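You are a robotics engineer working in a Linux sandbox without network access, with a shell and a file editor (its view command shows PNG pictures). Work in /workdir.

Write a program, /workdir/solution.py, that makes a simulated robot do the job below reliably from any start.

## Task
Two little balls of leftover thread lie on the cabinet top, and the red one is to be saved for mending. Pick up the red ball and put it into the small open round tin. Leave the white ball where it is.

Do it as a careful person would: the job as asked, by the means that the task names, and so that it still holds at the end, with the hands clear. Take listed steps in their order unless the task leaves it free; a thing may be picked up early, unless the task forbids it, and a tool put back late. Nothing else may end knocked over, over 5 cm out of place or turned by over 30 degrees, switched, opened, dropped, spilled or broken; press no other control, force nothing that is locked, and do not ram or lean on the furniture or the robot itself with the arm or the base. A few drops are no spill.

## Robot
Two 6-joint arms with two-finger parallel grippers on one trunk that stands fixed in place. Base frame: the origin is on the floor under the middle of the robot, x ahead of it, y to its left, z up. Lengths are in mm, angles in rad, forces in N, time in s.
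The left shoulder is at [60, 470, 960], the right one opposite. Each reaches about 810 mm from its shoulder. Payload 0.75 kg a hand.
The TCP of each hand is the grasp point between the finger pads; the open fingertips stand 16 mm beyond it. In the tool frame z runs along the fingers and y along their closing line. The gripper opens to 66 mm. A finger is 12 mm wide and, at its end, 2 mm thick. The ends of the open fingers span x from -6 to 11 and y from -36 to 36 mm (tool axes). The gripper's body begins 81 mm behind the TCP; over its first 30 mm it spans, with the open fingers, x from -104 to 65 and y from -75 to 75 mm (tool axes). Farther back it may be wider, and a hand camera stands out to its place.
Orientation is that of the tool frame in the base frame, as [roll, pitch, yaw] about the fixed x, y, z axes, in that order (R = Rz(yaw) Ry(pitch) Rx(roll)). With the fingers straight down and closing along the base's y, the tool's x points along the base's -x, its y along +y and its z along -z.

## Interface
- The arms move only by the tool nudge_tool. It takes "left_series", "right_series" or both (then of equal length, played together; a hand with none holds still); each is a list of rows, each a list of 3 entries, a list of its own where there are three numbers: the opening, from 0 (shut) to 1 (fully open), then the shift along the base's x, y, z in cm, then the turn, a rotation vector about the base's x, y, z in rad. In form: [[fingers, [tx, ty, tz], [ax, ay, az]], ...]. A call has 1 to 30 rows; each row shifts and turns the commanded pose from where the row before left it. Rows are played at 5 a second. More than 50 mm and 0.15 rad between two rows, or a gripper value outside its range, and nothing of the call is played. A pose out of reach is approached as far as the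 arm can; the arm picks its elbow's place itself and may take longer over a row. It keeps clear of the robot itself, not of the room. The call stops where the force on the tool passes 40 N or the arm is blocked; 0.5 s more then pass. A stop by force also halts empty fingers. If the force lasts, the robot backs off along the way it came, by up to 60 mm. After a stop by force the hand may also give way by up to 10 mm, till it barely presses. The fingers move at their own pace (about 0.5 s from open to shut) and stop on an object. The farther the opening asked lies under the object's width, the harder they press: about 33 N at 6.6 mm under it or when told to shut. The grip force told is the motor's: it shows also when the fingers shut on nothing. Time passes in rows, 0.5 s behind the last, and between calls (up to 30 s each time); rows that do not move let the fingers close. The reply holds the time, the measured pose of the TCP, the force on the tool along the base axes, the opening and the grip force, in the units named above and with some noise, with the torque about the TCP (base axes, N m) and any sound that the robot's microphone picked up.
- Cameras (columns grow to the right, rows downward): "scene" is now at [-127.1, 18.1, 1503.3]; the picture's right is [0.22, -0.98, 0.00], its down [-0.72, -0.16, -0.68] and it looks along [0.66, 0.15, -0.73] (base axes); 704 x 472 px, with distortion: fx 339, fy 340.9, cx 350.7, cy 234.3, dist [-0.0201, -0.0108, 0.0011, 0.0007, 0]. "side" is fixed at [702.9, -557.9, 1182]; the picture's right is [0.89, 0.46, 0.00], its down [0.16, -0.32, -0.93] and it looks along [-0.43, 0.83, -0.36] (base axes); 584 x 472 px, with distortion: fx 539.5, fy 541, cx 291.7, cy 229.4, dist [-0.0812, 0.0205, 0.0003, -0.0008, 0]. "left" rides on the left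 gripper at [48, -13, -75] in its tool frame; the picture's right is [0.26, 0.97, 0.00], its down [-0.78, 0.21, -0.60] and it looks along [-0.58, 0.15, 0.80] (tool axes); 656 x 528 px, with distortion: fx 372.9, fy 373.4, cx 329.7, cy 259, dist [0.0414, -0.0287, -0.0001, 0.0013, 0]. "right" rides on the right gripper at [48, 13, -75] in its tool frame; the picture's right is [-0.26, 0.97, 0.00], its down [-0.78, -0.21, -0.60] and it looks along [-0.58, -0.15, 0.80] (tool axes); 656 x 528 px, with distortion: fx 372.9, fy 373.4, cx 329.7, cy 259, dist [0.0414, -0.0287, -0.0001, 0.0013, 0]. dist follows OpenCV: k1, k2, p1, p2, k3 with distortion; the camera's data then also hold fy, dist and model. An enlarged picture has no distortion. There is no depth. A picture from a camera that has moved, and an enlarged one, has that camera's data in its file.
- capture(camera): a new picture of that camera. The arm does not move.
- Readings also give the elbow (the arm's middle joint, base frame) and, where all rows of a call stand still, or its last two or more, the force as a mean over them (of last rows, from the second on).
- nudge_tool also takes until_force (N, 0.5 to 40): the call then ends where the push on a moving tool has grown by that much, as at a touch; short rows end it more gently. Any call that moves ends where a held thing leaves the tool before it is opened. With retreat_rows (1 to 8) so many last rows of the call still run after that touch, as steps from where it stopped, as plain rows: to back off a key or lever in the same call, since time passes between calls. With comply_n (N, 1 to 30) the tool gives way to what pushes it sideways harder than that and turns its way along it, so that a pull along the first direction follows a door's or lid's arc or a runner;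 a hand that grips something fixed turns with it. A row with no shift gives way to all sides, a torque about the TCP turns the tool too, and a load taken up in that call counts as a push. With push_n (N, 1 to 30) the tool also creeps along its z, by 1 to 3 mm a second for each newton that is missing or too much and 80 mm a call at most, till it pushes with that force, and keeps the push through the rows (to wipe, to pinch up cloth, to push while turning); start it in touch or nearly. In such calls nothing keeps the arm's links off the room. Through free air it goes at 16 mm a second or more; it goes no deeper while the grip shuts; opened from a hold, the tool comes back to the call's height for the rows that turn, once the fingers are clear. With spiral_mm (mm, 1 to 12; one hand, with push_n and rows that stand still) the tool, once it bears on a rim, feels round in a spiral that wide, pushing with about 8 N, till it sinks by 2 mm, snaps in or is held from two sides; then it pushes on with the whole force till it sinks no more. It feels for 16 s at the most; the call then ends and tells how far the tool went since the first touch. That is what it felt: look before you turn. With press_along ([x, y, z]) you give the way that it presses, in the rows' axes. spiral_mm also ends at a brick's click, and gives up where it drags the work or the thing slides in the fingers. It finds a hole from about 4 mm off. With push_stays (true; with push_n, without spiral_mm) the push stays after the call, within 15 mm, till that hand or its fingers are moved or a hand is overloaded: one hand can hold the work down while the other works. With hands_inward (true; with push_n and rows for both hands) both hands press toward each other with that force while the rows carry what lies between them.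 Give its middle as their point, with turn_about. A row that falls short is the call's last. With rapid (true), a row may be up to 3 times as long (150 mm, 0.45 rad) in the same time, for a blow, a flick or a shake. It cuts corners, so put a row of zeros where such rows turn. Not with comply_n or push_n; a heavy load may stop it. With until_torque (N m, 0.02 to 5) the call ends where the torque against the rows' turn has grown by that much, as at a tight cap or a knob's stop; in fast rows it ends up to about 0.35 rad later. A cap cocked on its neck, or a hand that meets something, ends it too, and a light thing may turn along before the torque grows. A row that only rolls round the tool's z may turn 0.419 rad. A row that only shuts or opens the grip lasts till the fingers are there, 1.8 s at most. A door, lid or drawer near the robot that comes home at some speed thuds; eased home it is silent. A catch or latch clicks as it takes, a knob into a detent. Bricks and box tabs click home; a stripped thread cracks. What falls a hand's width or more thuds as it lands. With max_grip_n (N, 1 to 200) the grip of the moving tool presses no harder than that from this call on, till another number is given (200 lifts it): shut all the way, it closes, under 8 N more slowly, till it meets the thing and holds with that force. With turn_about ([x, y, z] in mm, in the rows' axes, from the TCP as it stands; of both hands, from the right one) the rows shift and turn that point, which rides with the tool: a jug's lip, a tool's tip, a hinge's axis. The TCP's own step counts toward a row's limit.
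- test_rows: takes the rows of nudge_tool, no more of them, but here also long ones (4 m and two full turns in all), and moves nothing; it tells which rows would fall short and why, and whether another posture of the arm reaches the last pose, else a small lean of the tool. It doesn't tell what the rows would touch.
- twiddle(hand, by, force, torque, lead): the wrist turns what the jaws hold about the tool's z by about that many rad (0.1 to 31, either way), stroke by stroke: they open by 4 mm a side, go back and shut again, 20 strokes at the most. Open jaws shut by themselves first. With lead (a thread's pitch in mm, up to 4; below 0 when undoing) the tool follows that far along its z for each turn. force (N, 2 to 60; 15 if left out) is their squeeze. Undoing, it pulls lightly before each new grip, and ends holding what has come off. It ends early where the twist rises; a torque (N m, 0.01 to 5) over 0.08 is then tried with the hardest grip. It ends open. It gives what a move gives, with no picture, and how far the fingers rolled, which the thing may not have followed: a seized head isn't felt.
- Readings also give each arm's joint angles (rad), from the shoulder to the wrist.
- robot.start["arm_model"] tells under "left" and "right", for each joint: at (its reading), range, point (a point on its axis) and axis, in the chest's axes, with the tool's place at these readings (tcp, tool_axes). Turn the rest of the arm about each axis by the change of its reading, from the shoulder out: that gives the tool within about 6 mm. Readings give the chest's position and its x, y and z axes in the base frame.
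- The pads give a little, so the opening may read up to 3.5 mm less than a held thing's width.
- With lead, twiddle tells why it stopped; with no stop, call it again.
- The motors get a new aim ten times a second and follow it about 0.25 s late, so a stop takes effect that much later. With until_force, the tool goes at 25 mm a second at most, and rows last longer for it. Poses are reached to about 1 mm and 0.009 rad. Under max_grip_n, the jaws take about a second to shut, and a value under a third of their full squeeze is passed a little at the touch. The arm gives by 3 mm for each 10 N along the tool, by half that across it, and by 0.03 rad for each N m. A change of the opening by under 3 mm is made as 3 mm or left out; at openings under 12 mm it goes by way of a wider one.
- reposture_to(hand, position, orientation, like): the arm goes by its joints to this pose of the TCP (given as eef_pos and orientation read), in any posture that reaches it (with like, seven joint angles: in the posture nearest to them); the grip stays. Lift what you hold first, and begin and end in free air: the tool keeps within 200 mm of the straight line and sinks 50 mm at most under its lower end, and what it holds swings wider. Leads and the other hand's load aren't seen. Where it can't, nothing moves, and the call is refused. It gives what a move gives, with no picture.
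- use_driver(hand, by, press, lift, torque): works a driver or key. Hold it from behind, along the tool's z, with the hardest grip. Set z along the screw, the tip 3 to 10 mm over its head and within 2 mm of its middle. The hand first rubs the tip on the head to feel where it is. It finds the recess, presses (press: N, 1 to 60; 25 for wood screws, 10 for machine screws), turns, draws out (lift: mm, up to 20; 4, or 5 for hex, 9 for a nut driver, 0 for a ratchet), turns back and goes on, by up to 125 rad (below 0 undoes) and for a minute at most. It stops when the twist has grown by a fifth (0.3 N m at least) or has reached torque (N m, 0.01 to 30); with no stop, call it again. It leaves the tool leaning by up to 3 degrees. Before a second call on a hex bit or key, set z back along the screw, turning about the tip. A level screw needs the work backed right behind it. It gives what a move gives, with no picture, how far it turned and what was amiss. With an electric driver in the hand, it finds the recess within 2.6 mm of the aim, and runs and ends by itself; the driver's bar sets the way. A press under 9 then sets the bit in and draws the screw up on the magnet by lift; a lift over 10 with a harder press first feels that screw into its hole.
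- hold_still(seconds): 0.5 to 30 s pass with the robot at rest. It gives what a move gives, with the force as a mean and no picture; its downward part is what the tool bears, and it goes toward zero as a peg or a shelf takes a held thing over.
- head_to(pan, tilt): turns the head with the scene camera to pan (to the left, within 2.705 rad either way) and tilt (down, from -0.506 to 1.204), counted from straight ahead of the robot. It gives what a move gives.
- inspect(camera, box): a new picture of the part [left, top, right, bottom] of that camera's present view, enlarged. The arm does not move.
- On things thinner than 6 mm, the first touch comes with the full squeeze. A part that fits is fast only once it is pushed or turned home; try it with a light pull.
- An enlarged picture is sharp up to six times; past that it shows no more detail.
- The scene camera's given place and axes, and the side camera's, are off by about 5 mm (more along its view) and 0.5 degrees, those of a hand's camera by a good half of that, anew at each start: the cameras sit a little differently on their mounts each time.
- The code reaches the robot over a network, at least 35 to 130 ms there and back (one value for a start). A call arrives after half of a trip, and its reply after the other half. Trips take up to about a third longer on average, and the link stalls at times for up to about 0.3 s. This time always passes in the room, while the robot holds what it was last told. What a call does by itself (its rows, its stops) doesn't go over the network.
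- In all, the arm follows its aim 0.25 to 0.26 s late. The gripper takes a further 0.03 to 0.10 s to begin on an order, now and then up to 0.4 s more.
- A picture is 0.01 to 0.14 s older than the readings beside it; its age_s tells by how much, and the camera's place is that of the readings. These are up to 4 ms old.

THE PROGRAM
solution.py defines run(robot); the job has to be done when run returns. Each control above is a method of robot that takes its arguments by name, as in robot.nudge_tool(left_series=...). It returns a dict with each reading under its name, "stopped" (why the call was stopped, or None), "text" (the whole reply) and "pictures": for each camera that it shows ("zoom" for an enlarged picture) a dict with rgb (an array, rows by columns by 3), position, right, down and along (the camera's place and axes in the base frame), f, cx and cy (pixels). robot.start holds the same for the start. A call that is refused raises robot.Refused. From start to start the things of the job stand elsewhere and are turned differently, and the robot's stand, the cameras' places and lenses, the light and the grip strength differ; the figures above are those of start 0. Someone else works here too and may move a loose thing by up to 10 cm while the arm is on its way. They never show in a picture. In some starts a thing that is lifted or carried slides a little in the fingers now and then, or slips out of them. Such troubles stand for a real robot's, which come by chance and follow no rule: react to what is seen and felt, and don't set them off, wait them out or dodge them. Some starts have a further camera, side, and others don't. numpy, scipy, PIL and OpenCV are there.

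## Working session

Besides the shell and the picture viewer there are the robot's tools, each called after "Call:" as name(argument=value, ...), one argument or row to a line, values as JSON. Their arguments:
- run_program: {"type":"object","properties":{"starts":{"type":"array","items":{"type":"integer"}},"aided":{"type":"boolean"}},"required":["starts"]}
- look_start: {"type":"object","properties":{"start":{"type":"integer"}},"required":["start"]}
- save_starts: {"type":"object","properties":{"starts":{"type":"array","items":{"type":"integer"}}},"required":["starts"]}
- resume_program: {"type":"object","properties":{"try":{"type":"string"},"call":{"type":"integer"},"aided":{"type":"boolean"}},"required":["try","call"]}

Start 0 reads:
time: 0.0
left_eef_pos: [401.5, 218.3, 997.5]
left_orientation: [3.134, -0.011, 3.14]
left_wrist_force: [0.1, 0.4, 0.1]
left_torque: [0.06, 0.0, -0.02]
left_finger_gap: 66.0
left_gripper_force: 0.1
left_joint angles: [0.635, 0.241, 0.0, 1.463, 0.002, 1.45, 0.634]
left_elbow: [164.0, 393.0, 1236.9]
right_eef_pos: [271.6, -104.5, 1059.4]
right_orientation: [-3.131, -0.004, -3.142]
right_wrist_force: [-0.6, -0.3, -0.7]
right_torque: [-0.01, 0.0, 0.02]
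right_finger_gap: 66.0
right_gripper_force: 0.1
right_joint angles: [1.047, 0.225, 0.0, 1.278, -0.002, 1.649, 1.045]
right_elbow: [123.0, -362.0, 1239.1]
chest position: [-0.2, -0.0, 960.0]
chest axes: [[1.0, -0.0002, 0.0], [0.0002, 1.0, 0.0], [0.0, 0.0, 1.0]]
head pan, tilt: [0.222, 0.826]
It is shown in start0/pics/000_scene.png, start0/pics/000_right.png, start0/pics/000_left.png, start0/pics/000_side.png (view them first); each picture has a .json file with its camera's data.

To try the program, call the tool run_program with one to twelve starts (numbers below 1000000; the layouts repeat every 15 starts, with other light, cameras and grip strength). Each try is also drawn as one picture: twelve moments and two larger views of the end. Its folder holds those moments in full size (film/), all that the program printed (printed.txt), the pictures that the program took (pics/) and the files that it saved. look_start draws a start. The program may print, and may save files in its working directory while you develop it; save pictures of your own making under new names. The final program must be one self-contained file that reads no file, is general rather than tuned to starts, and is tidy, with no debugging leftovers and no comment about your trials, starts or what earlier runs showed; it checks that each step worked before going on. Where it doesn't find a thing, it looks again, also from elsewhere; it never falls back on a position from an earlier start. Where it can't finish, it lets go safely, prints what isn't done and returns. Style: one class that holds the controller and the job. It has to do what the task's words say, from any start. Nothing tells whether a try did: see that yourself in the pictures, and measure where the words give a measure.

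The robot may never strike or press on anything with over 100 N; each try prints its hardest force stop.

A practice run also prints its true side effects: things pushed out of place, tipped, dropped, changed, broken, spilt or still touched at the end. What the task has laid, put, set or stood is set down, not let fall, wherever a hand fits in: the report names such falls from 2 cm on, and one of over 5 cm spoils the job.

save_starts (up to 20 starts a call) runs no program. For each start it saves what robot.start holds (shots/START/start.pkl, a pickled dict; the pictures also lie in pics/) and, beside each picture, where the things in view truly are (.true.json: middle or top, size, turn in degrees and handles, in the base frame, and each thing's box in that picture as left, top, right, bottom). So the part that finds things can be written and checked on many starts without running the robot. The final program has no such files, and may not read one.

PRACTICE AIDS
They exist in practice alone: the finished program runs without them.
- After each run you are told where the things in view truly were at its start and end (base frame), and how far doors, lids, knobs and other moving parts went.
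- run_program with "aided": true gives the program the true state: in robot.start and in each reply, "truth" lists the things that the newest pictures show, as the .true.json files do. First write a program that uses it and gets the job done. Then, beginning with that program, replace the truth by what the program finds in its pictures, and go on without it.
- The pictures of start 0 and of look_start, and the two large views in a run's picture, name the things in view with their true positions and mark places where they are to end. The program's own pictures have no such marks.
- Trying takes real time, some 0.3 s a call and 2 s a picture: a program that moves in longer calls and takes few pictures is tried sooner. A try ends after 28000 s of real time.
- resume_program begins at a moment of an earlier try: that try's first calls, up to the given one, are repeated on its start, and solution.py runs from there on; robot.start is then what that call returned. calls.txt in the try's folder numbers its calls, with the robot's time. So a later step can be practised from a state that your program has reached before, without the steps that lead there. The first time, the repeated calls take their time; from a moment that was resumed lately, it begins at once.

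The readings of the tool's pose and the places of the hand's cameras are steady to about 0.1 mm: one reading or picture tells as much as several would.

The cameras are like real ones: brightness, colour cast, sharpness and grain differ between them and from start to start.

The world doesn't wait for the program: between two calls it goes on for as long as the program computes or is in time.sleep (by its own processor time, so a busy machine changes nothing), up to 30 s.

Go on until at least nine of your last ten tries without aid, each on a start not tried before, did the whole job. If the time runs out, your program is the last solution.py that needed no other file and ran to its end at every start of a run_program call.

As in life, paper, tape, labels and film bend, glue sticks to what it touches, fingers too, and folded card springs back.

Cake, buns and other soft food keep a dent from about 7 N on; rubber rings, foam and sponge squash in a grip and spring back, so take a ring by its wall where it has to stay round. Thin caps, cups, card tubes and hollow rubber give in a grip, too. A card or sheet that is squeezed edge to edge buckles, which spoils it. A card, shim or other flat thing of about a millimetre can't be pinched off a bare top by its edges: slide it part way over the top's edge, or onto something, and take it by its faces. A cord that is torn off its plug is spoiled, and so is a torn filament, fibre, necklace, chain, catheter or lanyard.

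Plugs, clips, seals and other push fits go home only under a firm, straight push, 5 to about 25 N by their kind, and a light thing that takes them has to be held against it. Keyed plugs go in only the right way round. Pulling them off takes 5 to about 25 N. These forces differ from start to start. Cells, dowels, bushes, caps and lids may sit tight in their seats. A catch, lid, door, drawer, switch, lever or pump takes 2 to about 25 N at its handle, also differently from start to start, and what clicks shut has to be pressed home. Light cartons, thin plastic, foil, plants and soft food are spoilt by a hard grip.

```bash
cd /workdir; ls -laR . | head -50; cat start0/pics/*.json; nproc; python3 -c "import cv2, numpy, scipy; print(cv2.__version__, numpy.__version__, scipy.__version__)"
```

```text
.:
total 16
drwxr-xr-x  4 agent agent 4096 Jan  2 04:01 .
drwxr-xr-x 22 root  root  4096 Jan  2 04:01 ..
drwxr-xr-x  2 agent agent 4096 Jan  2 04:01 pics
drwxr-xr-x  3 agent agent 4096 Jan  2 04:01 start0

./pics:
total 8
drwxr-xr-x 2 agent agent 4096 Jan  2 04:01 .
drwxr-xr-x 4 agent agent 4096 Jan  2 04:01 ..

./start0:
total 12
drwxr-xr-x 3 agent agent 4096 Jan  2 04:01 .
drwxr-xr-x 4 agent agent 4096 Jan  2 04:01 ..
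drwxr-xr-x 2 agent agent 4096 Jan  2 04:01 pics

./start0/pics:
total 1600
drwxr-xr-x 2 agent agent   4096 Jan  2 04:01 .
drwxr-xr-x 3 agent agent   4096 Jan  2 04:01 ..
-rw-r--r-- 1 agent agent    275 Jan  1  1970 000_left.json
-rw-r--r-- 1 agent agent 440878 Jan  1  1970 000_left.png
-rw-r--r-- 1 agent agent    277 Jan  1  1970 000_right.json
-rw-r--r-- 1 agent agent 351837 Jan  1  1970 000_right.png
-rw-r--r-- 1 agent agent    274 Jan  1  1970 000_scene.json
-rw-r--r-- 1 agent agent 478210 Jan  1  1970 000_scene.png
-rw-r--r-- 1 agent agent    275 Jan  1  1970 000_side.json
-rw-r--r-- 1 agent agent 337912 Jan  1  1970 000_side.png
{"position": [354.0, 205.3, 1071.3], "right": [-0.2537, 0.9672, 0.0084], "down": [0.7823, 0.2001, 0.5899], "along": [0.5689, 0.1563, -0.8074], "f": 372.9, "cx": 329.7, "cy": 259.0, "fy": 373.4, "dist": [0.0414, -0.0287, -0.0001, 0.0013, 0], "model": "radial", "age_s": 0.032}{"position": [225.0, -90.0, 1134.4], "right": [0.2568, 0.9664, -0.0117], "down": [0.7772, -0.1993, 0.5969], "along": [0.5745, -0.1624, -0.8022], "f": 372.9, "cx": 329.7, "cy": 259.0, "fy": 373.4, "dist": [0.0414, -0.0287, -0.0001, 0.0013, 0], "model": "radial", "age_s": 0.032}{"position": [-127.1, 18.1, 1503.3], "right": [0.2204, -0.9754, 0.0], "down": [-0.7164, -0.1619, -0.6787], "along": [0.662, 0.1496, -0.7344], "f": 339.0, "cx": 350.7, "cy": 234.3, "fy": 340.9, "dist": [-0.0201, -0.0108, 0.0011, 0.0007, 0], "model": "radial", "age_s": 0.026}{"position": [702.9, -557.9, 1182.0], "right": [0.8895, 0.4568, 0.0], "down": [0.1639, -0.3191, -0.9334], "along": [-0.4264, 0.8303, -0.3588], "f": 539.5, "cx": 291.7, "cy": 229.4, "fy": 541.0, "dist": [-0.0812, 0.0205, 0.0003, -0.0008, 0], "model": "radial", "age_s": 0.105}2
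4.12.0 2.3.5 1.16.1
```

View /workdir/start0/pics/000_scene.png

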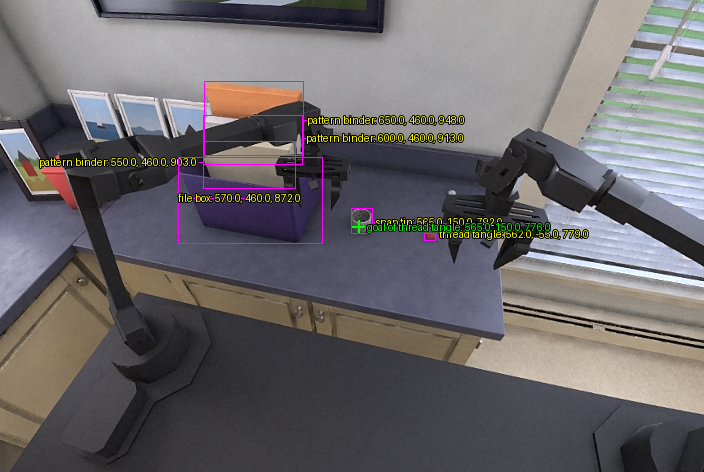

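View /workdir/start0/pics/000_right.png

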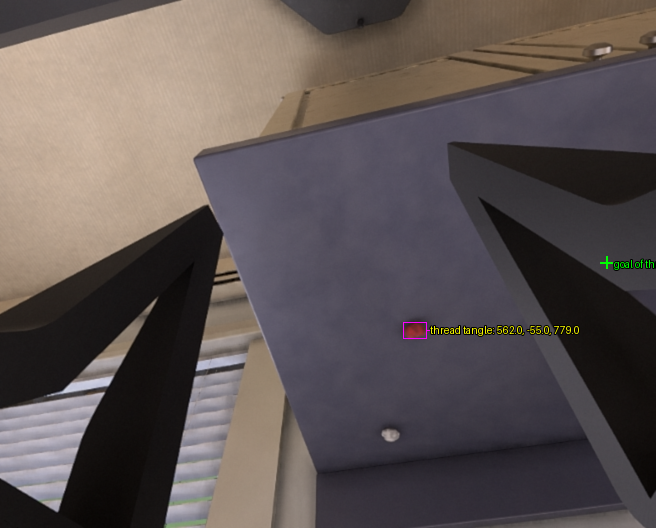

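View /workdir/start0/pics/000_left.png

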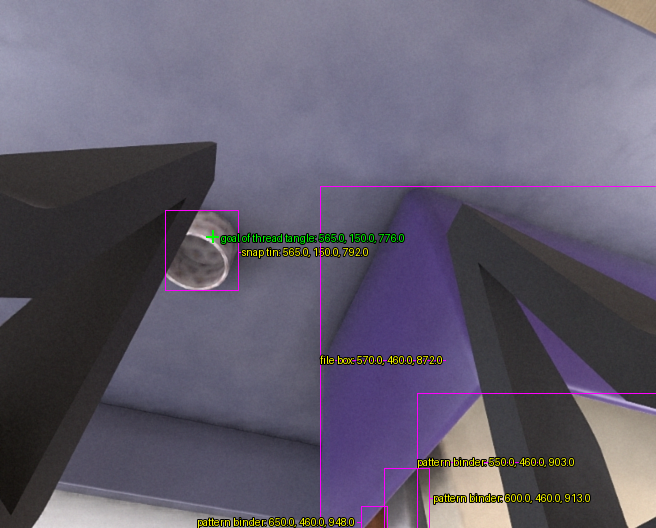

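View /workdir/start0/pics/000_side.png

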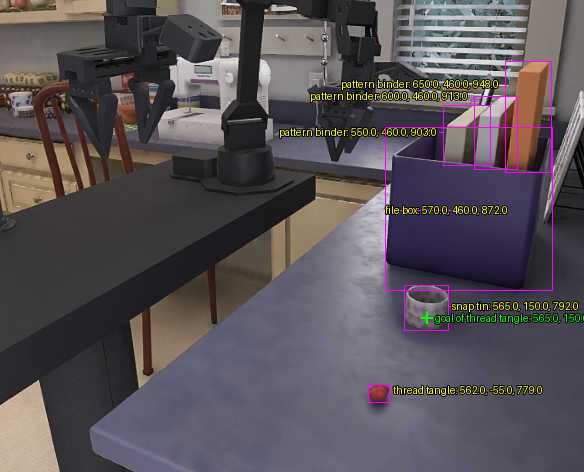

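Call:
save_starts(
  starts=[0,1,2,3,4,5,6,7,8,9,10,11,12,13,14],
)

```text
shots/0: start.pkl, pics/000_scene.true.json, pics/000_right.true.json, pics/000_left.true.json, pics/000_side.true.json
shots/1: start.pkl, pics/000_scene.true.json, pics/000_right.true.json, pics/000_left.true.json, pics/000_side.true.json
shots/2: start.pkl, pics/000_scene.true.json, pics/000_right.true.json, pics/000_left.true.json, pics/000_side.true.json
shots/3: start.pkl, pics/000_scene.true.json, pics/000_right.true.json, pics/000_left.true.json, pics/000_side.true.json
shots/4: start.pkl, pics/000_scene.true.json, pics/000_right.true.json, pics/000_left.true.json, pics/000_side.true.json
shots/5: start.pkl, pics/000_scene.true.json, pics/000_right.true.json, pics/000_left.true.json, pics/000_side.true.json
shots/6: start.pkl, pics/000_scene.true.json, pics/000_right.true.json, pics/000_left.true.json, pics/000_side.true.json
shots/7: start.pkl, pics/000_scene.true.json, pics/000_right.true.json, pics/000_left.true.json, pics/000_side.true.json
shots/8: start.pkl, pics/000_scene.true.json, pics/000_right.true.json, pics/000_left.true.json, pics/000_side.true.json
shots/9: start.pkl, pics/000_scene.true.json, pics/000_right.true.json, pics/000_left.true.json, pics/000_side.true.json
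shots/10: start.pkl, pics/000_scene.true.json, pics/000_right.true.json, pics/000_left.true.json, pics/000_side.true.json
shots/11: start.pkl, pics/000_scene.true.json, pics/000_right.true.json, pics/000_left.true.json, pics/000_side.true.json
shots/12: start.pkl, pics/000_scene.true.json, pics/000_right.true.json, pics/000_left.true.json, pics/000_side.true.json
shots/13: start.pkl, pics/000_scene.true.json, pics/000_right.true.json, pics/000_left.true.json, pics/000_side.true.json
shots/14: start.pkl, pics/000_scene.true.json, pics/000_right.true.json, pics/000_left.true.json, pics/000_side.true.json
```

```bash
cd /workdir; ls shots/0 shots/0/pics; cat shots/0/pics/*.true.json; python3 -c "
import pickle
d=pickle.load(open('shots/0/start.pkl','rb'))
for k,v in d.items():
    if k=='pictures':
        for c,p in v.items(): print(c,{a:(b.shape if a=='rgb' else b) for a,b in p.items()})
    else: print(k,':',v)
"
```

```text
shots/0:
pics
start.pkl

shots/0/pics:
000_left.json
000_left.png
000_left.true.json
000_right.json
000_right.png
000_right.true.json
000_scene.json
000_scene.png
000_scene.true.json
000_side.json
000_side.png
000_side.true.json
{"time_s": 0.0, "things": [{"name": "thread tangle", "centre": [562.0, -55.0, 779.0], "size": [28.0, 24.0, 15.0], "yaw": 164.0, "tilt": 0, "foot_top_z": [772.0, 787.0]}, {"name": "snap tin", "top": [565.0, 150.0, 776.0], "size": [40.0, 40.0], "yaw": 10.0}, {"name": "snap tin", "centre": [565.0, 150.0, 792.0], "size": [60.0, 60.0, 40.0], "yaw": 10.0, "tilt": 0, "foot_top_z": [772.0, 812.0], "box": [165, 210, 238, 290]}, {"name": "pattern binder", "centre": [550.0, 460.0, 903.0], "size": [260.0, 32.0, 250.0], "yaw": -90.0, "tilt": 0, "foot_top_z": [778.0, 1028.0], "box": [417, 393, 671, 533]}, {"name": "pattern binder", "centre":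 [600.0, 460.0, 913.0], "size": [260.0, 32.0, 270.0], "yaw": -90.0, "tilt": 0, "foot_top_z": [778.0, 1048.0], "box": [384, 468, 429, 533]}, {"name": "file box", "centre": [570.0, 460.0, 872.0], "size": [310.0, 240.0, 200.0], "yaw": -90.0, "tilt": 0, "foot_top_z": [772.0, 972.0], "box": [320, 186, 671, 532]}, {"name": "pattern binder", "centre": [650.0, 460.0, 948.0], "size": [260.0, 32.0, 340.0], "yaw": -90.0, "tilt": 0, "foot_top_z": [778.0, 1118.0], "box": [361, 506, 387, 533]}]}{"time_s": 0.0, "things": [{"name": "thread tangle", "centre": [562.0, -55.0, 779.0], "size": [28.0, 24.0, 15.0], "yaw": 164.0, "tilt": 0, "foot_top_z": [772.0, 787.0], "box": [403, 322, 426, 338]}, {"name": "snap tin", "top": [565.0, 150.0, 776.0], "size": [40.0, 40.0], "yaw": 10.0}, {"name": "snap tin", "centre": [565.0, 150.0, 792.0], "size": [60.0, 60.0, 40.0], "yaw": 10.0, "tilt": 0, "foot_top_z": [772.0, 812.0]}, {"name": "pattern binder", "centre": [550.0, 460.0, 903.0], "size": [260.0, 32.0, 250.0], "yaw": -90.0, "tilt": 0, "foot_top_z": [778.0, 1028.0]}, {"name": "pattern binder", "centre": [600.0, 460.0, 913.0], "size": [260.0, 32.0, 270.0], "yaw": -90.0, "tilt": 0, "foot_top_z": [778.0, 1048.0]}, {"name": "file box", "centre": [570.0, 460.0, 872.0], "size": [310.0, 240.0, 200.0], "yaw": -90.0, "tilt": 0, "foot_top_z": [772.0, 972.0]}, {"name": "pattern binder", "centre": [650.0, 460.0, 948.0], "size": [260.0, 32.0, 340.0], "yaw": -90.0, "tilt": 0, "foot_top_z": [778.0, 1118.0]}]}{"time_s": 0.0, "things": [{"name": "thread tangle", "centre": [562.0, -55.0, 779.0], "size": [28.0, 24.0, 15.0], "yaw": 164.0, "tilt": 0, "foot_top_z": [772.0, 787.0], "box": [424, 233, 435, 240]}, {"name": "snap tin", "top": [565.0, 150.0, 776.0], "size": [40.0, 40.0], "yaw": 10.0}, {"name": "snap tin", "centre":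 [565.0, 150.0, 792.0], "size": [60.0, 60.0, 40.0], "yaw": 10.0, "tilt": 0, "foot_top_z": [772.0, 812.0], "box": [351, 208, 372, 233]}, {"name": "pattern binder", "centre": [550.0, 460.0, 903.0], "size": [260.0, 32.0, 250.0], "yaw": -90.0, "tilt": 0, "foot_top_z": [778.0, 1028.0], "box": [203, 141, 295, 188]}, {"name": "pattern binder", "centre": [600.0, 460.0, 913.0], "size": [260.0, 32.0, 270.0], "yaw": -90.0, "tilt": 0, "foot_top_z": [778.0, 1048.0], "box": [203, 115, 302, 164]}, {"name": "file box", "centre": [570.0, 460.0, 872.0], "size": [310.0, 240.0, 200.0], "yaw": -90.0, "tilt": 0, "foot_top_z": [772.0, 972.0], "box": [178, 157, 322, 243]}, {"name": "pattern binder", "centre": [650.0, 460.0, 948.0], "size": [260.0, 32.0, 340.0], "yaw": -90.0, "tilt": 0, "foot_top_z": [778.0, 1118.0], "box": [204, 81, 303, 155]}]}{"time_s": 0.0, "things": [{"name": "thread tangle", "centre": [562.0, -55.0, 779.0], "size": [28.0, 24.0, 15.0], "yaw": 164.0, "tilt": 0, "foot_top_z": [772.0, 787.0], "box": [368, 384, 389, 402]}, {"name": "snap tin", "top": [565.0, 150.0, 776.0], "size": [40.0, 40.0], "yaw": 10.0}, {"name": "snap tin", "centre": [565.0, 150.0, 792.0], "size": [60.0, 60.0, 40.0], "yaw": 10.0, "tilt": 0, "foot_top_z": [772.0, 812.0], "box": [404, 285, 448, 330]}, {"name": "pattern binder", "centre": [550.0, 460.0, 903.0], "size": [260.0, 32.0, 250.0], "yaw": -90.0, "tilt": 0, "foot_top_z": [778.0, 1028.0], "box": [443, 105, 490, 165]}, {"name": "pattern binder", "centre": [600.0, 460.0, 913.0], "size": [260.0, 32.0, 270.0], "yaw": -90.0, "tilt": 0, "foot_top_z": [778.0, 1048.0], "box": [474, 96, 517, 169]}, {"name": "file box", "centre": [570.0, 460.0, 872.0], "size": [310.0, 240.0, 200.0], "yaw": -90.0, "tilt": 0, "foot_top_z": [772.0, 972.0], "box": [385, 127, 552, 290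]}, {"name": "pattern binder", "centre": [650.0, 460.0, 948.0], "size": [260.0, 32.0, 340.0], "yaw": -90.0, "tilt": 0, "foot_top_z": [778.0, 1118.0], "box": [505, 61, 551, 172]}]}stopped : None
text : time: 0.0
left_eef_pos: [401.5, 218.3, 997.5]
left_orientation: [3.134, -0.011, 3.14]
left_wrist_force: [0.1, 0.4, 0.1]
left_torque: [0.06, 0.0, -0.02]
left_finger_gap: 66.0
left_gripper_force: 0.1
left_joint angles: [0.635, 0.241, 0.0, 1.463, 0.002, 1.45, 0.634]
left_elbow: [164.0, 393.0, 1236.9]
right_eef_pos: [271.6, -104.5, 1059.4]
right_orientation: [-3.131, -0.004, -3.142]
right_wrist_force: [-0.6, -0.3, -0.7]
right_torque: [-0.01, 0.0, 0.02]
right_finger_gap: 66.0
right_gripper_force: 0.1
right_joint angles: [1.047, 0.225, 0.0, 1.278, -0.002, 1.649, 1.045]
right_elbow: [123.0, -362.0, 1239.1]
chest position: [-0.2, -0.0, 960.0]
chest axes: [[1.0, -0.0002, 0.0], [0.0002, 1.0, 0.0], [0.0, 0.0, 1.0]]
head pan, tilt: [0.222, 0.826]
time : 0.0
left_eef_pos : [401.5, 218.3, 997.5]
left_orientation : [3.134, -0.011, 3.14]
left_wrist_force : [0.1, 0.4, 0.1]
left_torque : [0.06, 0.0, -0.02]
left_finger_gap : 66.0
left_gripper_force : 0.1
left_joint angles : [0.635, 0.241, 0.0, 1.463, 0.002, 1.45, 0.634]
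left_elbow : [164.0, 393.0, 1236.9]
right_eef_pos : [271.6, -104.5, 1059.4]
right_orientation : [-3.131, -0.004, -3.142]
right_wrist_force : [-0.6, -0.3, -0.7]
right_torque : [-0.01, 0.0, 0.02]
right_finger_gap : 66.0
right_gripper_force : 0.1
right_joint angles : [1.047, 0.225, 0.0, 1.278, -0.002, 1.649, 1.045]
right_elbow : [123.0, -362.0, 1239.1]
chest position : [-0.2, -0.0, 960.0]
chest axes : [[1.0, -0.0002, 0.0], [0.0002, 1.0, 0.0], [0.0, 0.0, 1.0]]
head pan, tilt : [0.222, 0.826]
scene {'position': array([-127.1,   18.1, 1503.3]), 'right': array([ 0.2204, -0.9754,  0.    ]), 'down': array([-0.7164, -0.1619, -0.6787]), 'along': array([ 0.662 ,  0.1496, -0.7344]), 'f': 339.0, 'cx': 350.7, 'cy': 234.3, 'fy': 340.9, 'dist': array([-0.0201, -0.0108,  0.0011,  0.0007,  0.    ]), 'model': 'radial', 'age_s': 0.026, 'rgb': (472, 704, 3)}
right {'position': array([ 225. ,  -90. , 1134.4]), 'right': array([ 0.2568,  0.9664, -0.0117]), 'down': array([ 0.7772, -0.1993,  0.5969]), 'along': array([ 0.5745, -0.1624, -0.8022]), 'f': 372.9, 'cx': 329.7, 'cy': 259.0, 'fy': 373.4, 'dist': array([ 0.0414, -0.0287, -0.0001,  0.0013,  0.    ]), 'model': 'radial', 'age_s': 0.032, 'rgb': (528, 656, 3)}
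left {'position': array([ 354. ,  205.3, 1071.3]), 'right': array([-0.2537,  0.9672,  0.0084]), 'down': array([0.7823, 0.2001, 0.5899]), 'along': array([ 0.5689,  0.1563, -0.8074]), 'f': 372.9, 'cx': 329.7, 'cy': 259.0, 'fy': 373.4, 'dist': array([ 0.0414, -0.0287, -0.0001,  0.0013,  0.    ]), 'model': 'radial', 'age_s': 0.032, 'rgb': (528, 656, 3)}
side {'position': array([ 702.9, -557.9, 1182. ]), 'right': array([0.8895, 0.4568, 0.    ]), 'down': array([ 0.1639, -0.3191, -0.9334]), 'along': array([-0.4264,  0.8303, -0.3588]), 'f': 539.5, 'cx': 291.7, 'cy': 229.4, 'fy': 541.0, 'dist': array([-0.0812,  0.0205,  0.0003, -0.0008,  0.    ]), 'model': 'radial', 'age_s': 0.105, 'rgb': (472, 584, 3)}
arm_model : {'left': {'at': [0.63478, 0.2412, 0.0, 1.46328, 0.0014, 1.45054, 0.63268], 'range': [[-3.05433, 3.05433], [-1.81514, 1.22173], [0.0, 0.0], [0.03491, 3.10669], [-3.05433, 3.05433], [-1.8326, 2.19911], [-3.05433, 3.05433]], 'point': [[60.0, 470.0, -48.0], [60.0, 470.0, 0.0], [60.0, 470.0, 0.0], [164.3, 393.2, 277.1], [323.9, 275.7, 250.5], [403.7, 216.9, 237.1], [402.5, 217.6, 132.4]], 'axis': [[0.0, 0.0, -1.0], [0.5929, 0.8053, 0.0], [0.0, 0.0, 0.0], [0.5929, 0.8053, 0.0], [-0.7981, 0.5876, 0.1332], [0.5928, 0.8054, -0.0015], [0.0116, -0.0067, 0.9999]], 'slides': [False, False, False, False, False, False, False], 'tcp': [401.4, 218.3, 37.4], 'tool_axes': [[-0.9999, 0.0009, 0.0108], [0.001, 1.0, 0.0067], [-0.0108, 0.0067, -0.9999]]}, 'right': {'at': [1.0472, 0.22585, 0.0, 1.27845, -0.00157, 1.64864, 1.04563], 'range': [[-3.05433, 3.05433], [-1.81514, 1.22173], [0.0, 0.0], [0.03491, 3.10669], [-3.05433, 3.05433], [-1.8326, 2.19911], [-3.05433, 3.05433]], 'point': [[60.0, -470.0, -48.1], [60.0, -470.0, 0.0], [60.0, -470.0, 0.0], [122.6, -361.6, 279.0], [222.4, -188.7, 292.3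], [272.3, -102.3, 299.0], [271.8, -103.4, 194.3]], 'axis': [[0.0, 0.0, 1.0], [-0.866, 0.5, 0.0], [0.0, 0.0, 0.0], [-0.866, 0.5, 0.0], [0.4989, 0.8641, 0.0665], [-0.866, 0.5001, -0.0016], [-0.0043, -0.0107, -0.9999]], 'slides': [False, False, False, False, False, False, False], 'tcp': [271.5, -104.5, 99.3], 'tool_axes': [[-1.0, -0.0006, 0.0035], [-0.0006, 0.9999, -0.0107], [-0.0035, -0.0107, -0.9999]]}}
```

```bash
cd /workdir; python3 -c "
import pickle,json,glob
for s in range(15):
    d=pickle.load(open(f'shots/{s}/start.pkl','rb'))
    print('==',s,list(d['pictures']),d['left_eef_pos'],d['right_eef_pos'],d.get('head pan, tilt'), d['pictures']['scene']['position'])
    seen={}
    for f in sorted(glob.glob(f'shots/{s}/pics/*.true.json')):
        t=json.load(open(f))
        t = t if isinstance(t,list) else t.get('things',t)
        for o in t:
            o=dict(o); o.pop('box',None)
            seen.setdefault(json.dumps(o),[]).append(f.split('_')[-1].split('.')[0])
    for k,v in seen.items(): print('   ',k,v)
"
```

```text
== 0 ['scene', 'right', 'left', 'side'] [401.5, 218.3, 997.5] [271.6, -104.5, 1059.4] [0.222, 0.826] [-127.1   18.1 1503.3]
    {"name": "thread tangle", "centre": [562.0, -55.0, 779.0], "size": [28.0, 24.0, 15.0], "yaw": 164.0, "tilt": 0, "foot_top_z": [772.0, 787.0]} ['left', 'right', 'scene', 'side']
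    {"name": "snap tin", "top": [565.0, 150.0, 776.0], "size": [40.0, 40.0], "yaw": 10.0} ['left', 'right', 'scene', 'side']
    {"name": "snap tin", "centre": [565.0, 150.0, 792.0], "size": [60.0, 60.0, 40.0], "yaw": 10.0, "tilt": 0, "foot_top_z": [772.0, 812.0]} ['left', 'right', 'scene', 'side']
    {"name": "pattern binder", "centre": [550.0, 460.0, 903.0], "size": [260.0, 32.0, 250.0], "yaw": -90.0, "tilt": 0, "foot_top_z": [778.0, 1028.0]} ['left', 'right', 'scene', 'side']
    {"name": "pattern binder", "centre": [600.0, 460.0, 913.0], "size": [260.0, 32.0, 270.0], "yaw": -90.0, "tilt": 0, "foot_top_z": [778.0, 1048.0]} ['left', 'right', 'scene', 'side']
    {"name": "file box", "centre": [570.0, 460.0, 872.0], "size": [310.0, 240.0, 200.0], "yaw": -90.0, "tilt": 0, "foot_top_z": [772.0, 972.0]} ['left', 'right', 'scene', 'side']
    {"name": "pattern binder", "centre": [650.0, 460.0, 948.0], "size": [260.0, 32.0, 340.0], "yaw": -90.0, "tilt": 0, "foot_top_z": [778.0, 1118.0]} ['left', 'right', 'scene', 'side']
== 1 ['scene', 'right', 'left', 'side'] [304.0, 288.3, 1108.4] [354.0, -7.1, 995.9] [-0.051, 0.799] [-124.    -4.2 1505.3]
    {"name": "thread tangle", "centre": [426.0, 54.0, 779.0], "size": [28.0, 24.0, 15.0], "yaw": -162.0, "tilt": 0, "foot_top_z": [772.0, 787.0]} ['left', 'right', 'scene', 'side']
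    {"name": "snap tin", "top": [427.0, 229.0, 776.0], "size": [40.0, 40.0], "yaw": -49.0} ['left', 'right', 'scene', 'side']
    {"name": "thread tangle", "centre": [433.0, -110.0, 779.0], "size": [28.0, 24.0, 15.0], "yaw": -90.0, "tilt": 0, "foot_top_z": [772.0, 787.0]} ['left', 'right', 'scene', 'side']
    {"name": "snap tin", "centre": [427.0, 229.0, 792.0], "size": [60.0, 60.0, 40.0], "yaw": -49.0, "tilt": 0, "foot_top_z": [772.0, 812.0]} ['left', 'right', 'scene', 'side']
    {"name": "pattern binder", "centre": [550.0, 460.0, 903.0], "size": [260.0, 32.0, 250.0], "yaw": -90.0, "tilt": 0, "foot_top_z": [778.0, 1028.0]} ['left', 'right', 'scene', 'side']
    {"name": "pattern binder", "centre": [600.0, 460.0, 913.0], "size": [260.0, 32.0, 270.0], "yaw": -90.0, "tilt": 0, "foot_top_z": [778.0, 1048.0]} ['left', 'right', 'scene', 'side']
    {"name": "file box", "centre": [570.0, 460.0, 872.0], "size": [310.0, 240.0, 200.0], "yaw": -90.0, "tilt": 0, "foot_top_z": [772.0, 972.0]} ['left', 'right', 'scene', 'side']
    {"name": "pattern binder", "centre": [650.0, 460.0, 948.0], "size": [260.0, 32.0, 340.0], "yaw": -90.0, "tilt": 0, "foot_top_z": [778.0, 1118.0]} ['left', 'right', 'scene', 'side']
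== 2 ['scene', 'right', 'left', 'side'] [350.1, 53.8, 996.7] [377.9, -319.7, 1074.5] [-0.41, 1.03] [-143.2  -27.7 1487.7]
    {"name": "thread tangle", "centre": [427.0, -112.0, 779.0], "size": [28.0, 24.0, 15.0], "yaw": 171.0, "tilt": 0, "foot_top_z": [772.0, 787.0]} ['left', 'right', 'scene', 'side']
    {"name": "snap tin", "top": [505.0, -151.0, 776.0], "size": [40.0, 40.0], "yaw": -102.0} ['left', 'right', 'scene', 'side']
    {"name": "snap tin", "centre": [505.0, -151.0, 792.0], "size": [60.0, 60.0, 40.0], "yaw": -102.0, "tilt": 0, "foot_top_z": [772.0, 812.0]} ['left', 'right', 'scene', 'side']
    {"name": "thread tangle", "centre": [580.0, -279.0, 779.0], "size": [28.0, 24.0, 15.0], "yaw": -90.0, "tilt": 0, "foot_top_z": [772.0, 787.0]} ['left', 'right', 'scene', 'side']
    {"name": "pattern binder", "centre": [500.0, 410.0, 903.0], "size": [260.0, 32.0, 250.0], "yaw": -90.0, "tilt": 0, "foot_top_z": [778.0, 1028.0]} ['left', 'right', 'scene', 'side']
    {"name": "pattern binder", "centre": [550.0, 410.0, 913.0], "size": [260.0, 32.0, 270.0], "yaw": -90.0, "tilt": 0, "foot_top_z": [778.0, 1048.0]} ['left', 'right', 'scene', 'side']
    {"name": "file box", "centre": [520.0, 410.0, 872.0], "size": [310.0, 240.0, 200.0], "yaw": -90.0, "tilt": 0, "foot_top_z": [772.0, 972.0]} ['left', 'right', 'scene', 'side']
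    {"name": "pattern binder", "centre": [600.0, 410.0, 948.0], "size": [260.0, 32.0, 340.0], "yaw": -90.0, "tilt": 0, "foot_top_z": [778.0, 1118.0]} ['left', 'right', 'scene', 'side']
== 3 ['scene', 'right', 'left', 'side'] [339.7, 100.7, 1027.6] [306.7, -178.1, 1111.2] [0.215, 1.201] [-151.1   12.2 1476.8]
    {"name": "thread tangle", "centre": [300.0, -155.0, 779.0], "size": [28.0, 24.0, 15.0], "yaw": 39.0, "tilt": 0, "foot_top_z": [772.0, 787.0]} ['left', 'right', 'scene', 'side']
    {"name": "snap tin", "top": [247.0, 57.0, 776.0], "size": [40.0, 40.0], "yaw": 142.0} ['left', 'right', 'scene', 'side']
    {"name": "snap tin", "centre": [247.0, 57.0, 792.0], "size": [60.0, 60.0, 40.0], "yaw": 142.0, "tilt": 0, "foot_top_z": [772.0, 812.0]} ['left', 'right', 'scene', 'side']
    {"name": "thread tangle", "centre": [366.0, -110.0, 779.0], "size": [28.0, 24.0, 15.0], "yaw": -90.0, "tilt": 0, "foot_top_z": [772.0, 787.0]} ['left', 'right', 'scene', 'side']
    {"name": "pattern binder", "centre": [450.0, 460.0, 903.0], "size": [260.0, 32.0, 250.0], "yaw": -90.0, "tilt": 0, "foot_top_z": [778.0, 1028.0]} ['left', 'right', 'scene', 'side']
    {"name": "pattern binder", "centre": [500.0, 460.0, 913.0], "size": [260.0, 32.0, 270.0], "yaw": -90.0, "tilt": 0, "foot_top_z": [778.0, 1048.0]} ['left', 'right', 'scene', 'side']
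    {"name": "file box", "centre": [470.0, 460.0, 872.0], "size": [310.0, 240.0, 200.0], "yaw": -90.0, "tilt": 0, "foot_top_z": [772.0, 972.0]} ['left', 'right', 'scene', 'side']
    {"name": "pattern binder", "centre": [550.0, 460.0, 948.0], "size": [260.0, 32.0, 340.0], "yaw": -90.0, "tilt": 0, "foot_top_z": [778.0, 1118.0]} ['left', 'right', 'scene', 'side']
== 4 ['scene', 'right', 'left', 'side'] [348.4, 63.2, 995.8] [362.0, -209.3, 998.4] [-0.225, 0.965] [-135.   -16.5 1492.3]
    {"name": "thread tangle", "centre": [329.0, -99.0, 779.0], "size": [28.0, 24.0, 15.0], "yaw": -116.0, "tilt": 0, "foot_top_z": [772.0, 787.0]} ['left', 'right', 'scene', 'side']
    {"name": "snap tin", "top": [416.0, -60.0, 776.0], "size": [40.0, 40.0], "yaw": -33.0} ['left', 'right', 'scene', 'side']
    {"name": "snap tin", "centre": [416.0, -60.0, 792.0], "size": [60.0, 60.0, 40.0], "yaw": -33.0, "tilt": 0, "foot_top_z": [772.0, 812.0]} ['left', 'right', 'scene', 'side']
    {"name": "thread tangle", "centre": [530.0, -222.0, 779.0], "size": [28.0, 24.0, 15.0], "yaw": -90.0, "tilt": 0, "foot_top_z": [772.0, 787.0]} ['left', 'right', 'scene', 'side']
    {"name": "pattern binder", "centre": [450.0, 410.0, 903.0], "size": [260.0, 32.0, 250.0], "yaw": -90.0, "tilt": 0, "foot_top_z": [778.0, 1028.0]} ['left', 'right', 'scene', 'side']
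    {"name": "pattern binder", "centre": [500.0, 410.0, 913.0], "size": [260.0, 32.0, 270.0], "yaw": -90.0, "tilt": 0, "foot_top_z": [778.0, 1048.0]} ['left', 'right', 'scene', 'side']
    {"name": "file box", "centre": [470.0, 410.0, 872.0], "size": [310.0, 240.0, 200.0], "yaw": -90.0, "tilt": 0, "foot_top_z": [772.0, 972.0]} ['left', 'right', 'scene', 'side']
    {"name": "pattern binder", "centre": [550.0, 410.0, 948.0], "size": [260.0, 32.0, 340.0], "yaw": -90.0, "tilt": 0, "foot_top_z": [778.0, 1118.0]} ['left', 'right', 'scene', 'side']
== 5 ['scene', 'right', 'left', 'side'] [289.6, 19.2, 1069.2] [351.0, -228.0, 1083.7] [-0.496, 0.906] [-139.   -36.9 1496.9]
    {"name": "thread tangle", "centre": [426.0, -166.0, 779.0], "size": [28.0, 24.0, 15.0], "yaw": -9.0, "tilt": 0, "foot_top_z": [772.0, 787.0]} ['left', 'right', 'scene', 'side']
    {"name": "snap tin", "top": [432.0, -71.0, 776.0], "size": [40.0, 40.0], "yaw": 41.0} ['left', 'right', 'scene', 'side']
    {"name": "snap tin", "centre": [432.0, -71.0, 792.0], "size": [60.0, 60.0, 40.0], "yaw": 41.0, "tilt": 0, "foot_top_z": [772.0, 812.0]} ['left', 'right', 'scene', 'side']
    {"name": "thread tangle", "centre": [580.0, -237.0, 779.0], "size": [28.0, 24.0, 15.0], "yaw": -90.0, "tilt": 0, "foot_top_z": [772.0, 787.0]} ['left', 'right', 'scene', 'side']
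== 6 ['scene', 'right', 'left', 'side'] [267.7, 113.3, 1073.6] [306.9, -177.7, 1111.4] [-0.251, 1.168] [-149.1  -14.8 1478.8]
    {"name": "thread tangle", "centre": [248.0, -11.0, 779.0], "size": [28.0, 24.0, 15.0], "yaw": 110.0, "tilt": 0, "foot_top_z": [772.0, 787.0]} ['left', 'right', 'scene', 'side']
    {"name": "snap tin", "top": [349.0, -24.0, 776.0], "size": [40.0, 40.0], "yaw": 39.0} ['left', 'right', 'scene', 'side']
    {"name": "snap tin", "centre": [349.0, -24.0, 792.0], "size": [60.0, 60.0, 40.0], "yaw": 39.0, "tilt": 0, "foot_top_z": [772.0, 812.0]} ['left', 'right', 'scene', 'side']
    {"name": "thread tangle", "centre": [383.0, -160.0, 779.0], "size": [28.0, 24.0, 15.0], "yaw": -90.0, "tilt": 0, "foot_top_z": [772.0, 787.0]} ['left', 'right', 'scene', 'side']
    {"name": "pattern binder", "centre": [450.0, 410.0, 903.0], "size": [260.0, 32.0, 250.0], "yaw": -90.0, "tilt": 0, "foot_top_z": [778.0, 1028.0]} ['left', 'right', 'scene', 'side']
    {"name": "pattern binder", "centre": [500.0, 410.0, 913.0], "size": [260.0, 32.0, 270.0], "yaw": -90.0, "tilt": 0, "foot_top_z": [778.0, 1048.0]} ['left', 'right', 'scene', 'side']
    {"name": "file box", "centre": [470.0, 410.0, 872.0], "size": [310.0, 240.0, 200.0], "yaw": -90.0, "tilt": 0, "foot_top_z": [772.0, 972.0]} ['left', 'right', 'scene', 'side']
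    {"name": "pattern binder", "centre": [550.0, 410.0, 948.0], "size": [260.0, 32.0, 340.0], "yaw": -90.0, "tilt": 0, "foot_top_z": [778.0, 1118.0]} ['left', 'right', 'scene', 'side']
== 7 ['scene', 'right', 'left', 'side'] [410.8, 397.2, 1028.7] [352.1, -35.0, 996.3] [0.504, 1.042] [-146.9   33.3 1486.8]
    {"name": "thread tangle", "centre": [539.0, 108.0, 779.0], "size": [28.0, 24.0, 15.0], "yaw": -13.0, "tilt": 0, "foot_top_z": [772.0, 787.0]} ['left', 'right', 'scene', 'side']
    {"name": "snap tin", "top": [405.0, 235.0, 776.0], "size": [40.0, 40.0], "yaw": -81.0} ['left', 'right', 'scene', 'side']
    {"name": "pattern binder", "centre": [550.0, 460.0, 903.0], "size": [260.0, 32.0, 250.0], "yaw": -90.0, "tilt": 0, "foot_top_z": [778.0, 1028.0]} ['left', 'right', 'scene', 'side']
    {"name": "pattern binder", "centre": [600.0, 460.0, 913.0], "size": [260.0, 32.0, 270.0], "yaw": -90.0, "tilt": 0, "foot_top_z": [778.0, 1048.0]} ['left', 'right', 'scene', 'side']
    {"name": "file box", "centre": [570.0, 460.0, 872.0], "size": [310.0, 240.0, 200.0], "yaw": -90.0, "tilt": 0, "foot_top_z": [772.0, 972.0]} ['left', 'right', 'scene', 'side']
    {"name": "pattern binder", "centre": [650.0, 460.0, 948.0], "size": [260.0, 32.0, 340.0], "yaw": -90.0, "tilt": 0, "foot_top_z": [778.0, 1118.0]} ['left', 'right', 'scene', 'side']
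    {"name": "snap tin", "centre": [405.0, 235.0, 792.0], "size": [60.0, 60.0, 40.0], "yaw": -81.0, "tilt": 0, "foot_top_z": [772.0, 812.0]} ['left', 'right', 'scene', 'side']
    {"name": "thread tangle", "centre": [630.0, 18.0, 779.0], "size": [28.0, 24.0, 15.0], "yaw": -90.0, "tilt": 0, "foot_top_z": [772.0, 787.0]} ['left', 'right', 'scene', 'side']
== 8 ['scene', 'right', 'left', 'side'] [341.6, 94.3, 1028.0] [361.9, -210.5, 1031.5] [0.066, 1.0] [-135.6    4.8 1489.8]
    {"name": "thread tangle", "centre": [297.0, -128.0, 779.0], "size": [28.0, 24.0, 15.0], "yaw": 108.0, "tilt": 0, "foot_top_z": [772.0, 787.0]} ['left', 'right', 'scene', 'side']
    {"name": "snap tin", "top": [363.0, 103.0, 776.0], "size": [40.0, 40.0], "yaw": -158.0} ['left', 'right', 'scene', 'side']
    {"name": "snap tin", "centre": [363.0, 103.0, 792.0], "size": [60.0, 60.0, 40.0], "yaw": -158.0, "tilt": 0, "foot_top_z": [772.0, 812.0]} ['left', 'right', 'scene', 'side']
    {"name": "thread tangle", "centre": [533.0, -160.0, 779.0], "size": [28.0, 24.0, 15.0], "yaw": -90.0, "tilt": 0, "foot_top_z": [772.0, 787.0]} ['left', 'right', 'scene', 'side']
    {"name": "pattern binder", "centre": [500.0, 410.0, 903.0], "size": [260.0, 32.0, 250.0], "yaw": -90.0, "tilt": 0, "foot_top_z": [778.0, 1028.0]} ['left', 'right', 'scene', 'side']
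    {"name": "pattern binder", "centre": [550.0, 410.0, 913.0], "size": [260.0, 32.0, 270.0], "yaw": -90.0, "tilt": 0, "foot_top_z": [778.0, 1048.0]} ['left', 'right', 'scene', 'side']
    {"name": "file box", "centre": [520.0, 410.0, 872.0], "size": [310.0, 240.0, 200.0], "yaw": -90.0, "tilt": 0, "foot_top_z": [772.0, 972.0]} ['left', 'right', 'scene', 'side']
    {"name": "pattern binder", "centre": [600.0, 410.0, 948.0], "size": [260.0, 32.0, 340.0], "yaw": -90.0, "tilt": 0, "foot_top_z": [778.0, 1118.0]} ['left', 'right', 'scene', 'side']
== 9 ['scene', 'right', 'left', 'side'] [290.7, 1.1, 1043.3] [364.4, -342.5, 1046.9] [0.229, 1.051] [-140.5   15.4 1486.3]
    {"name": "thread tangle", "centre": [508.0, -190.0, 779.0], "size": [28.0, 24.0, 15.0], "yaw": -141.0, "tilt": 0, "foot_top_z": [772.0, 787.0]} ['left', 'right', 'scene', 'side']
    {"name": "snap tin", "top": [450.0, -124.0, 776.0], "size": [40.0, 40.0], "yaw": -11.0} ['left', 'right', 'scene', 'side']
    {"name": "snap tin", "centre": [450.0, -124.0, 792.0], "size": [60.0, 60.0, 40.0], "yaw": -11.0, "tilt": 0, "foot_top_z": [772.0, 812.0]} ['left', 'right', 'scene', 'side']
    {"name": "thread tangle", "centre": [580.0, -261.0, 779.0], "size": [28.0, 24.0, 15.0], "yaw": -90.0, "tilt": 0, "foot_top_z": [772.0, 787.0]} ['left', 'right', 'scene', 'side']
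== 10 ['scene', 'right', 'left', 'side'] [349.8, 54.3, 996.5] [324.0, -263.9, 1099.0] [0.286, 1.112] [-145.8   18.  1482.1]
    {"name": "thread tangle", "centre": [279.0, -126.0, 779.0], "size": [28.0, 24.0, 15.0], "yaw": -125.0, "tilt": 0, "foot_top_z": [772.0, 787.0]} ['left', 'right', 'scene', 'side']
    {"name": "snap tin", "top": [387.0, -86.0, 776.0], "size": [40.0, 40.0], "yaw": 22.0} ['left', 'right', 'scene', 'side']
    {"name": "snap tin", "centre": [387.0, -86.0, 792.0], "size": [60.0, 60.0, 40.0], "yaw": 22.0, "tilt": 0, "foot_top_z": [772.0, 812.0]} ['left', 'right', 'scene', 'side']
    {"name": "thread tangle", "centre": [471.0, -160.0, 779.0], "size": [28.0, 24.0, 15.0], "yaw": -90.0, "tilt": 0, "foot_top_z": [772.0, 787.0]} ['left', 'right', 'scene', 'side']
    {"name": "pattern binder", "centre": [500.0, 410.0, 903.0], "size": [260.0, 32.0, 250.0], "yaw": -90.0, "tilt": 0, "foot_top_z": [778.0, 1028.0]} ['left', 'right', 'scene', 'side']
    {"name": "pattern binder", "centre": [550.0, 410.0, 913.0], "size": [260.0, 32.0, 270.0], "yaw": -90.0, "tilt": 0, "foot_top_z": [778.0, 1048.0]} ['left', 'right', 'scene', 'side']
    {"name": "file box", "centre": [520.0, 410.0, 872.0], "size": [310.0, 240.0, 200.0], "yaw": -90.0, "tilt": 0, "foot_top_z": [772.0, 972.0]} ['left', 'right', 'scene', 'side']
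    {"name": "pattern binder", "centre": [600.0, 410.0, 948.0], "size": [260.0, 32.0, 340.0], "yaw": -90.0, "tilt": 0, "foot_top_z": [778.0, 1118.0]} ['left', 'right', 'scene', 'side']
== 11 ['scene', 'right', 'left', 'side'] [341.1, 95.7, 1034.9] [348.5, -231.5, 1032.2] [-0.4, 0.883] [-134.6  -30.6 1498.5]
    {"name": "thread tangle", "centre": [622.0, -150.0, 779.0], "size": [28.0, 24.0, 15.0], "yaw": -90.0, "tilt": 0, "foot_top_z": [772.0, 787.0]} ['left', 'right', 'scene', 'side']
    {"name": "snap tin", "top": [528.0, -13.0, 776.0], "size": [40.0, 40.0], "yaw": -36.0} ['left', 'right', 'scene', 'side']
    {"name": "snap tin", "centre": [528.0, -13.0, 792.0], "size": [60.0, 60.0, 40.0], "yaw": -36.0, "tilt": 0, "foot_top_z": [772.0, 812.0]} ['left', 'right', 'scene', 'side']
    {"name": "pattern binder", "centre": [500.0, 360.0, 903.0], "size": [260.0, 32.0, 250.0], "yaw": -90.0, "tilt": 0, "foot_top_z": [778.0, 1028.0]} ['left', 'right', 'scene', 'side']
    {"name": "pattern binder", "centre": [550.0, 360.0, 913.0], "size": [260.0, 32.0, 270.0], "yaw": -90.0, "tilt": 0, "foot_top_z": [778.0, 1048.0]} ['left', 'right', 'scene', 'side']
    {"name": "file box", "centre": [520.0, 360.0, 872.0], "size": [310.0, 240.0, 200.0], "yaw": -90.0, "tilt": 0, "foot_top_z": [772.0, 972.0]} ['left', 'right', 'scene', 'side']
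    {"name": "pattern binder", "centre": [600.0, 360.0, 948.0], "size": [260.0, 32.0, 340.0], "yaw": -90.0, "tilt": 0, "foot_top_z": [778.0, 1118.0]} ['left', 'right', 'scene', 'side']
== 12 ['scene', 'right', 'left', 'side'] [364.1, 206.8, 1038.2] [351.6, -39.9, 996.7] [0.086, 0.742] [-121.5    7.4 1510.2]
    {"name": "thread tangle", "centre": [425.0, 11.0, 779.0], "size": [28.0, 24.0, 15.0], "yaw": -118.0, "tilt": 0, "foot_top_z": [772.0, 787.0]} ['left', 'right', 'scene', 'side']
    {"name": "snap tin", "top": [472.0, 166.0, 776.0], "size": [40.0, 40.0], "yaw": 45.0} ['left', 'right', 'scene', 'side']
    {"name": "snap tin", "centre": [472.0, 166.0, 792.0], "size": [60.0, 60.0, 40.0], "yaw": 45.0, "tilt": 0, "foot_top_z": [772.0, 812.0]} ['left', 'right', 'scene', 'side']
    {"name": "pattern binder", "centre": [550.0, 410.0, 903.0], "size": [260.0, 32.0, 250.0], "yaw": -90.0, "tilt": 0, "foot_top_z": [778.0, 1028.0]} ['left', 'right', 'scene', 'side']
    {"name": "pattern binder", "centre": [600.0, 410.0, 913.0], "size": [260.0, 32.0, 270.0], "yaw": -90.0, "tilt": 0, "foot_top_z": [778.0, 1048.0]} ['left', 'right', 'scene', 'side']
    {"name": "file box", "centre": [570.0, 410.0, 872.0], "size": [310.0, 240.0, 200.0], "yaw": -90.0, "tilt": 0, "foot_top_z": [772.0, 972.0]} ['left', 'right', 'scene', 'side']
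    {"name": "pattern binder", "centre": [650.0, 410.0, 948.0], "size": [260.0, 32.0, 340.0], "yaw": -90.0, "tilt": 0, "foot_top_z": [778.0, 1118.0]} ['left', 'right', 'scene', 'side']
    {"name": "thread tangle", "centre": [630.0, -69.0, 779.0], "size": [28.0, 24.0, 15.0], "yaw": -90.0, "tilt": 0, "foot_top_z": [772.0, 787.0]} ['left', 'right', 'scene', 'side']
== 13 ['scene', 'right', 'left', 'side'] [267.9, 112.8, 1079.9] [331.7, -123.2, 1040.2] [0.302, 0.846] [-130.    23.9 1501.5]
    {"name": "thread tangle", "centre": [512.0, 3.0, 779.0], "size": [28.0, 24.0, 15.0], "yaw": -91.0, "tilt": 0, "foot_top_z": [772.0, 787.0]} ['left', 'right', 'scene', 'side']
    {"name": "snap tin", "top": [616.0, 100.0, 776.0], "size": [40.0, 40.0], "yaw": -90.0} ['left', 'right', 'scene', 'side']
    {"name": "snap tin", "centre": [616.0, 100.0, 792.0], "size": [60.0, 60.0, 40.0], "yaw": -90.0, "tilt": 0, "foot_top_z": [772.0, 812.0]} ['left', 'right', 'scene', 'side']
    {"name": "thread tangle", "centre": [696.0, -110.0, 779.0], "size": [28.0, 24.0, 15.0], "yaw": -90.0, "tilt": 0, "foot_top_z": [772.0, 787.0]} ['left', 'right', 'scene', 'side']
== 14 ['scene', 'right', 'left', 'side'] [353.9, 3.1, 995.0] [409.1, -353.5, 1072.9] [-0.056, 1.093] [-141.8   -3.6 1483.5]
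    {"name": "thread tangle", "centre": [314.0, -111.0, 779.0], "size": [28.0, 24.0, 15.0], "yaw": -85.0, "tilt": 0, "foot_top_z": [772.0, 787.0]} ['left', 'right', 'scene', 'side']
    {"name": "snap tin", "top": [479.0, -149.0, 776.0], "size": [40.0, 40.0], "yaw": 30.0} ['left', 'right', 'scene', 'side']
    {"name": "snap tin", "centre": [479.0, -149.0, 792.0], "size": [60.0, 60.0, 40.0], "yaw": 30.0, "tilt": 0, "foot_top_z": [772.0, 812.0]} ['left', 'right', 'scene', 'side']
    {"name": "thread tangle", "centre": [530.0, -262.0, 779.0], "size": [28.0, 24.0, 15.0], "yaw": -90.0, "tilt": 0, "foot_top_z": [772.0, 787.0]} ['left', 'right', 'scene', 'side']
    {"name": "pattern binder", "centre": [450.0, 410.0, 903.0], "size": [260.0, 32.0, 250.0], "yaw": -90.0, "tilt": 0, "foot_top_z": [778.0, 1028.0]} ['left', 'right', 'scene', 'side']
    {"name": "pattern binder", "centre": [500.0, 410.0, 913.0], "size": [260.0, 32.0, 270.0], "yaw": -90.0, "tilt": 0, "foot_top_z": [778.0, 1048.0]} ['left', 'right', 'scene', 'side']
    {"name": "file box", "centre": [470.0, 410.0, 872.0], "size": [310.0, 240.0, 200.0], "yaw": -90.0, "tilt": 0, "foot_top_z": [772.0, 972.0]} ['left', 'right', 'scene', 'side']
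    {"name": "pattern binder", "centre": [550.0, 410.0, 948.0], "size": [260.0, 32.0, 340.0], "yaw": -90.0, "tilt": 0, "foot_top_z": [778.0, 1118.0]} ['left', 'right', 'scene', 'side']
```

```bash
cd /workdir; mkdir -p dev; cat > dev/montage.py <<'E'
import sys,cv2,numpy as np
def montage(files,out,cols=3,w=640):
    ims=[]
    for f in files:
        im=cv2.imread(f) if isinstance(f,str) else f
        h=int(im.shape[0]*w/im.shape[1]); im=cv2.resize(im,(w,h),interpolation=cv2.INTER_AREA if w<im.shape[1] else cv2.INTER_CUBIC)
        if isinstance(f,str): cv2.putText(im,f[-34:],(4,14),0,0.45,(0,255,255),1)
        ims.append(im)
    H=max(i.shape[0] for i in ims)
    ims=[np.pad(i,((0,H-i.shape[0]),(0,0),(0,0))) for i in ims]
    while len(ims)%cols: ims.append(np.zeros_like(ims[0]))
    cv2.imwrite(out,np.vstack([np.hstack(ims[i:i+cols]) for i in range(0,len(ims),cols)]))
if __name__=='__main__':
    montage(sys.argv[4:],sys.argv[1],int(sys.argv[2]),int(sys.argv[3]))
E
python3 dev/montage.py dev/m1.png 3 640 shots/{0,1,2,3,4,5,6,7,8}/pics/000_scene.png; python3 dev/montage.py dev/m2.png 3 640 shots/{9,10,11,12,13,14}/pics/000_scene.png
```

```text
(no output)
```

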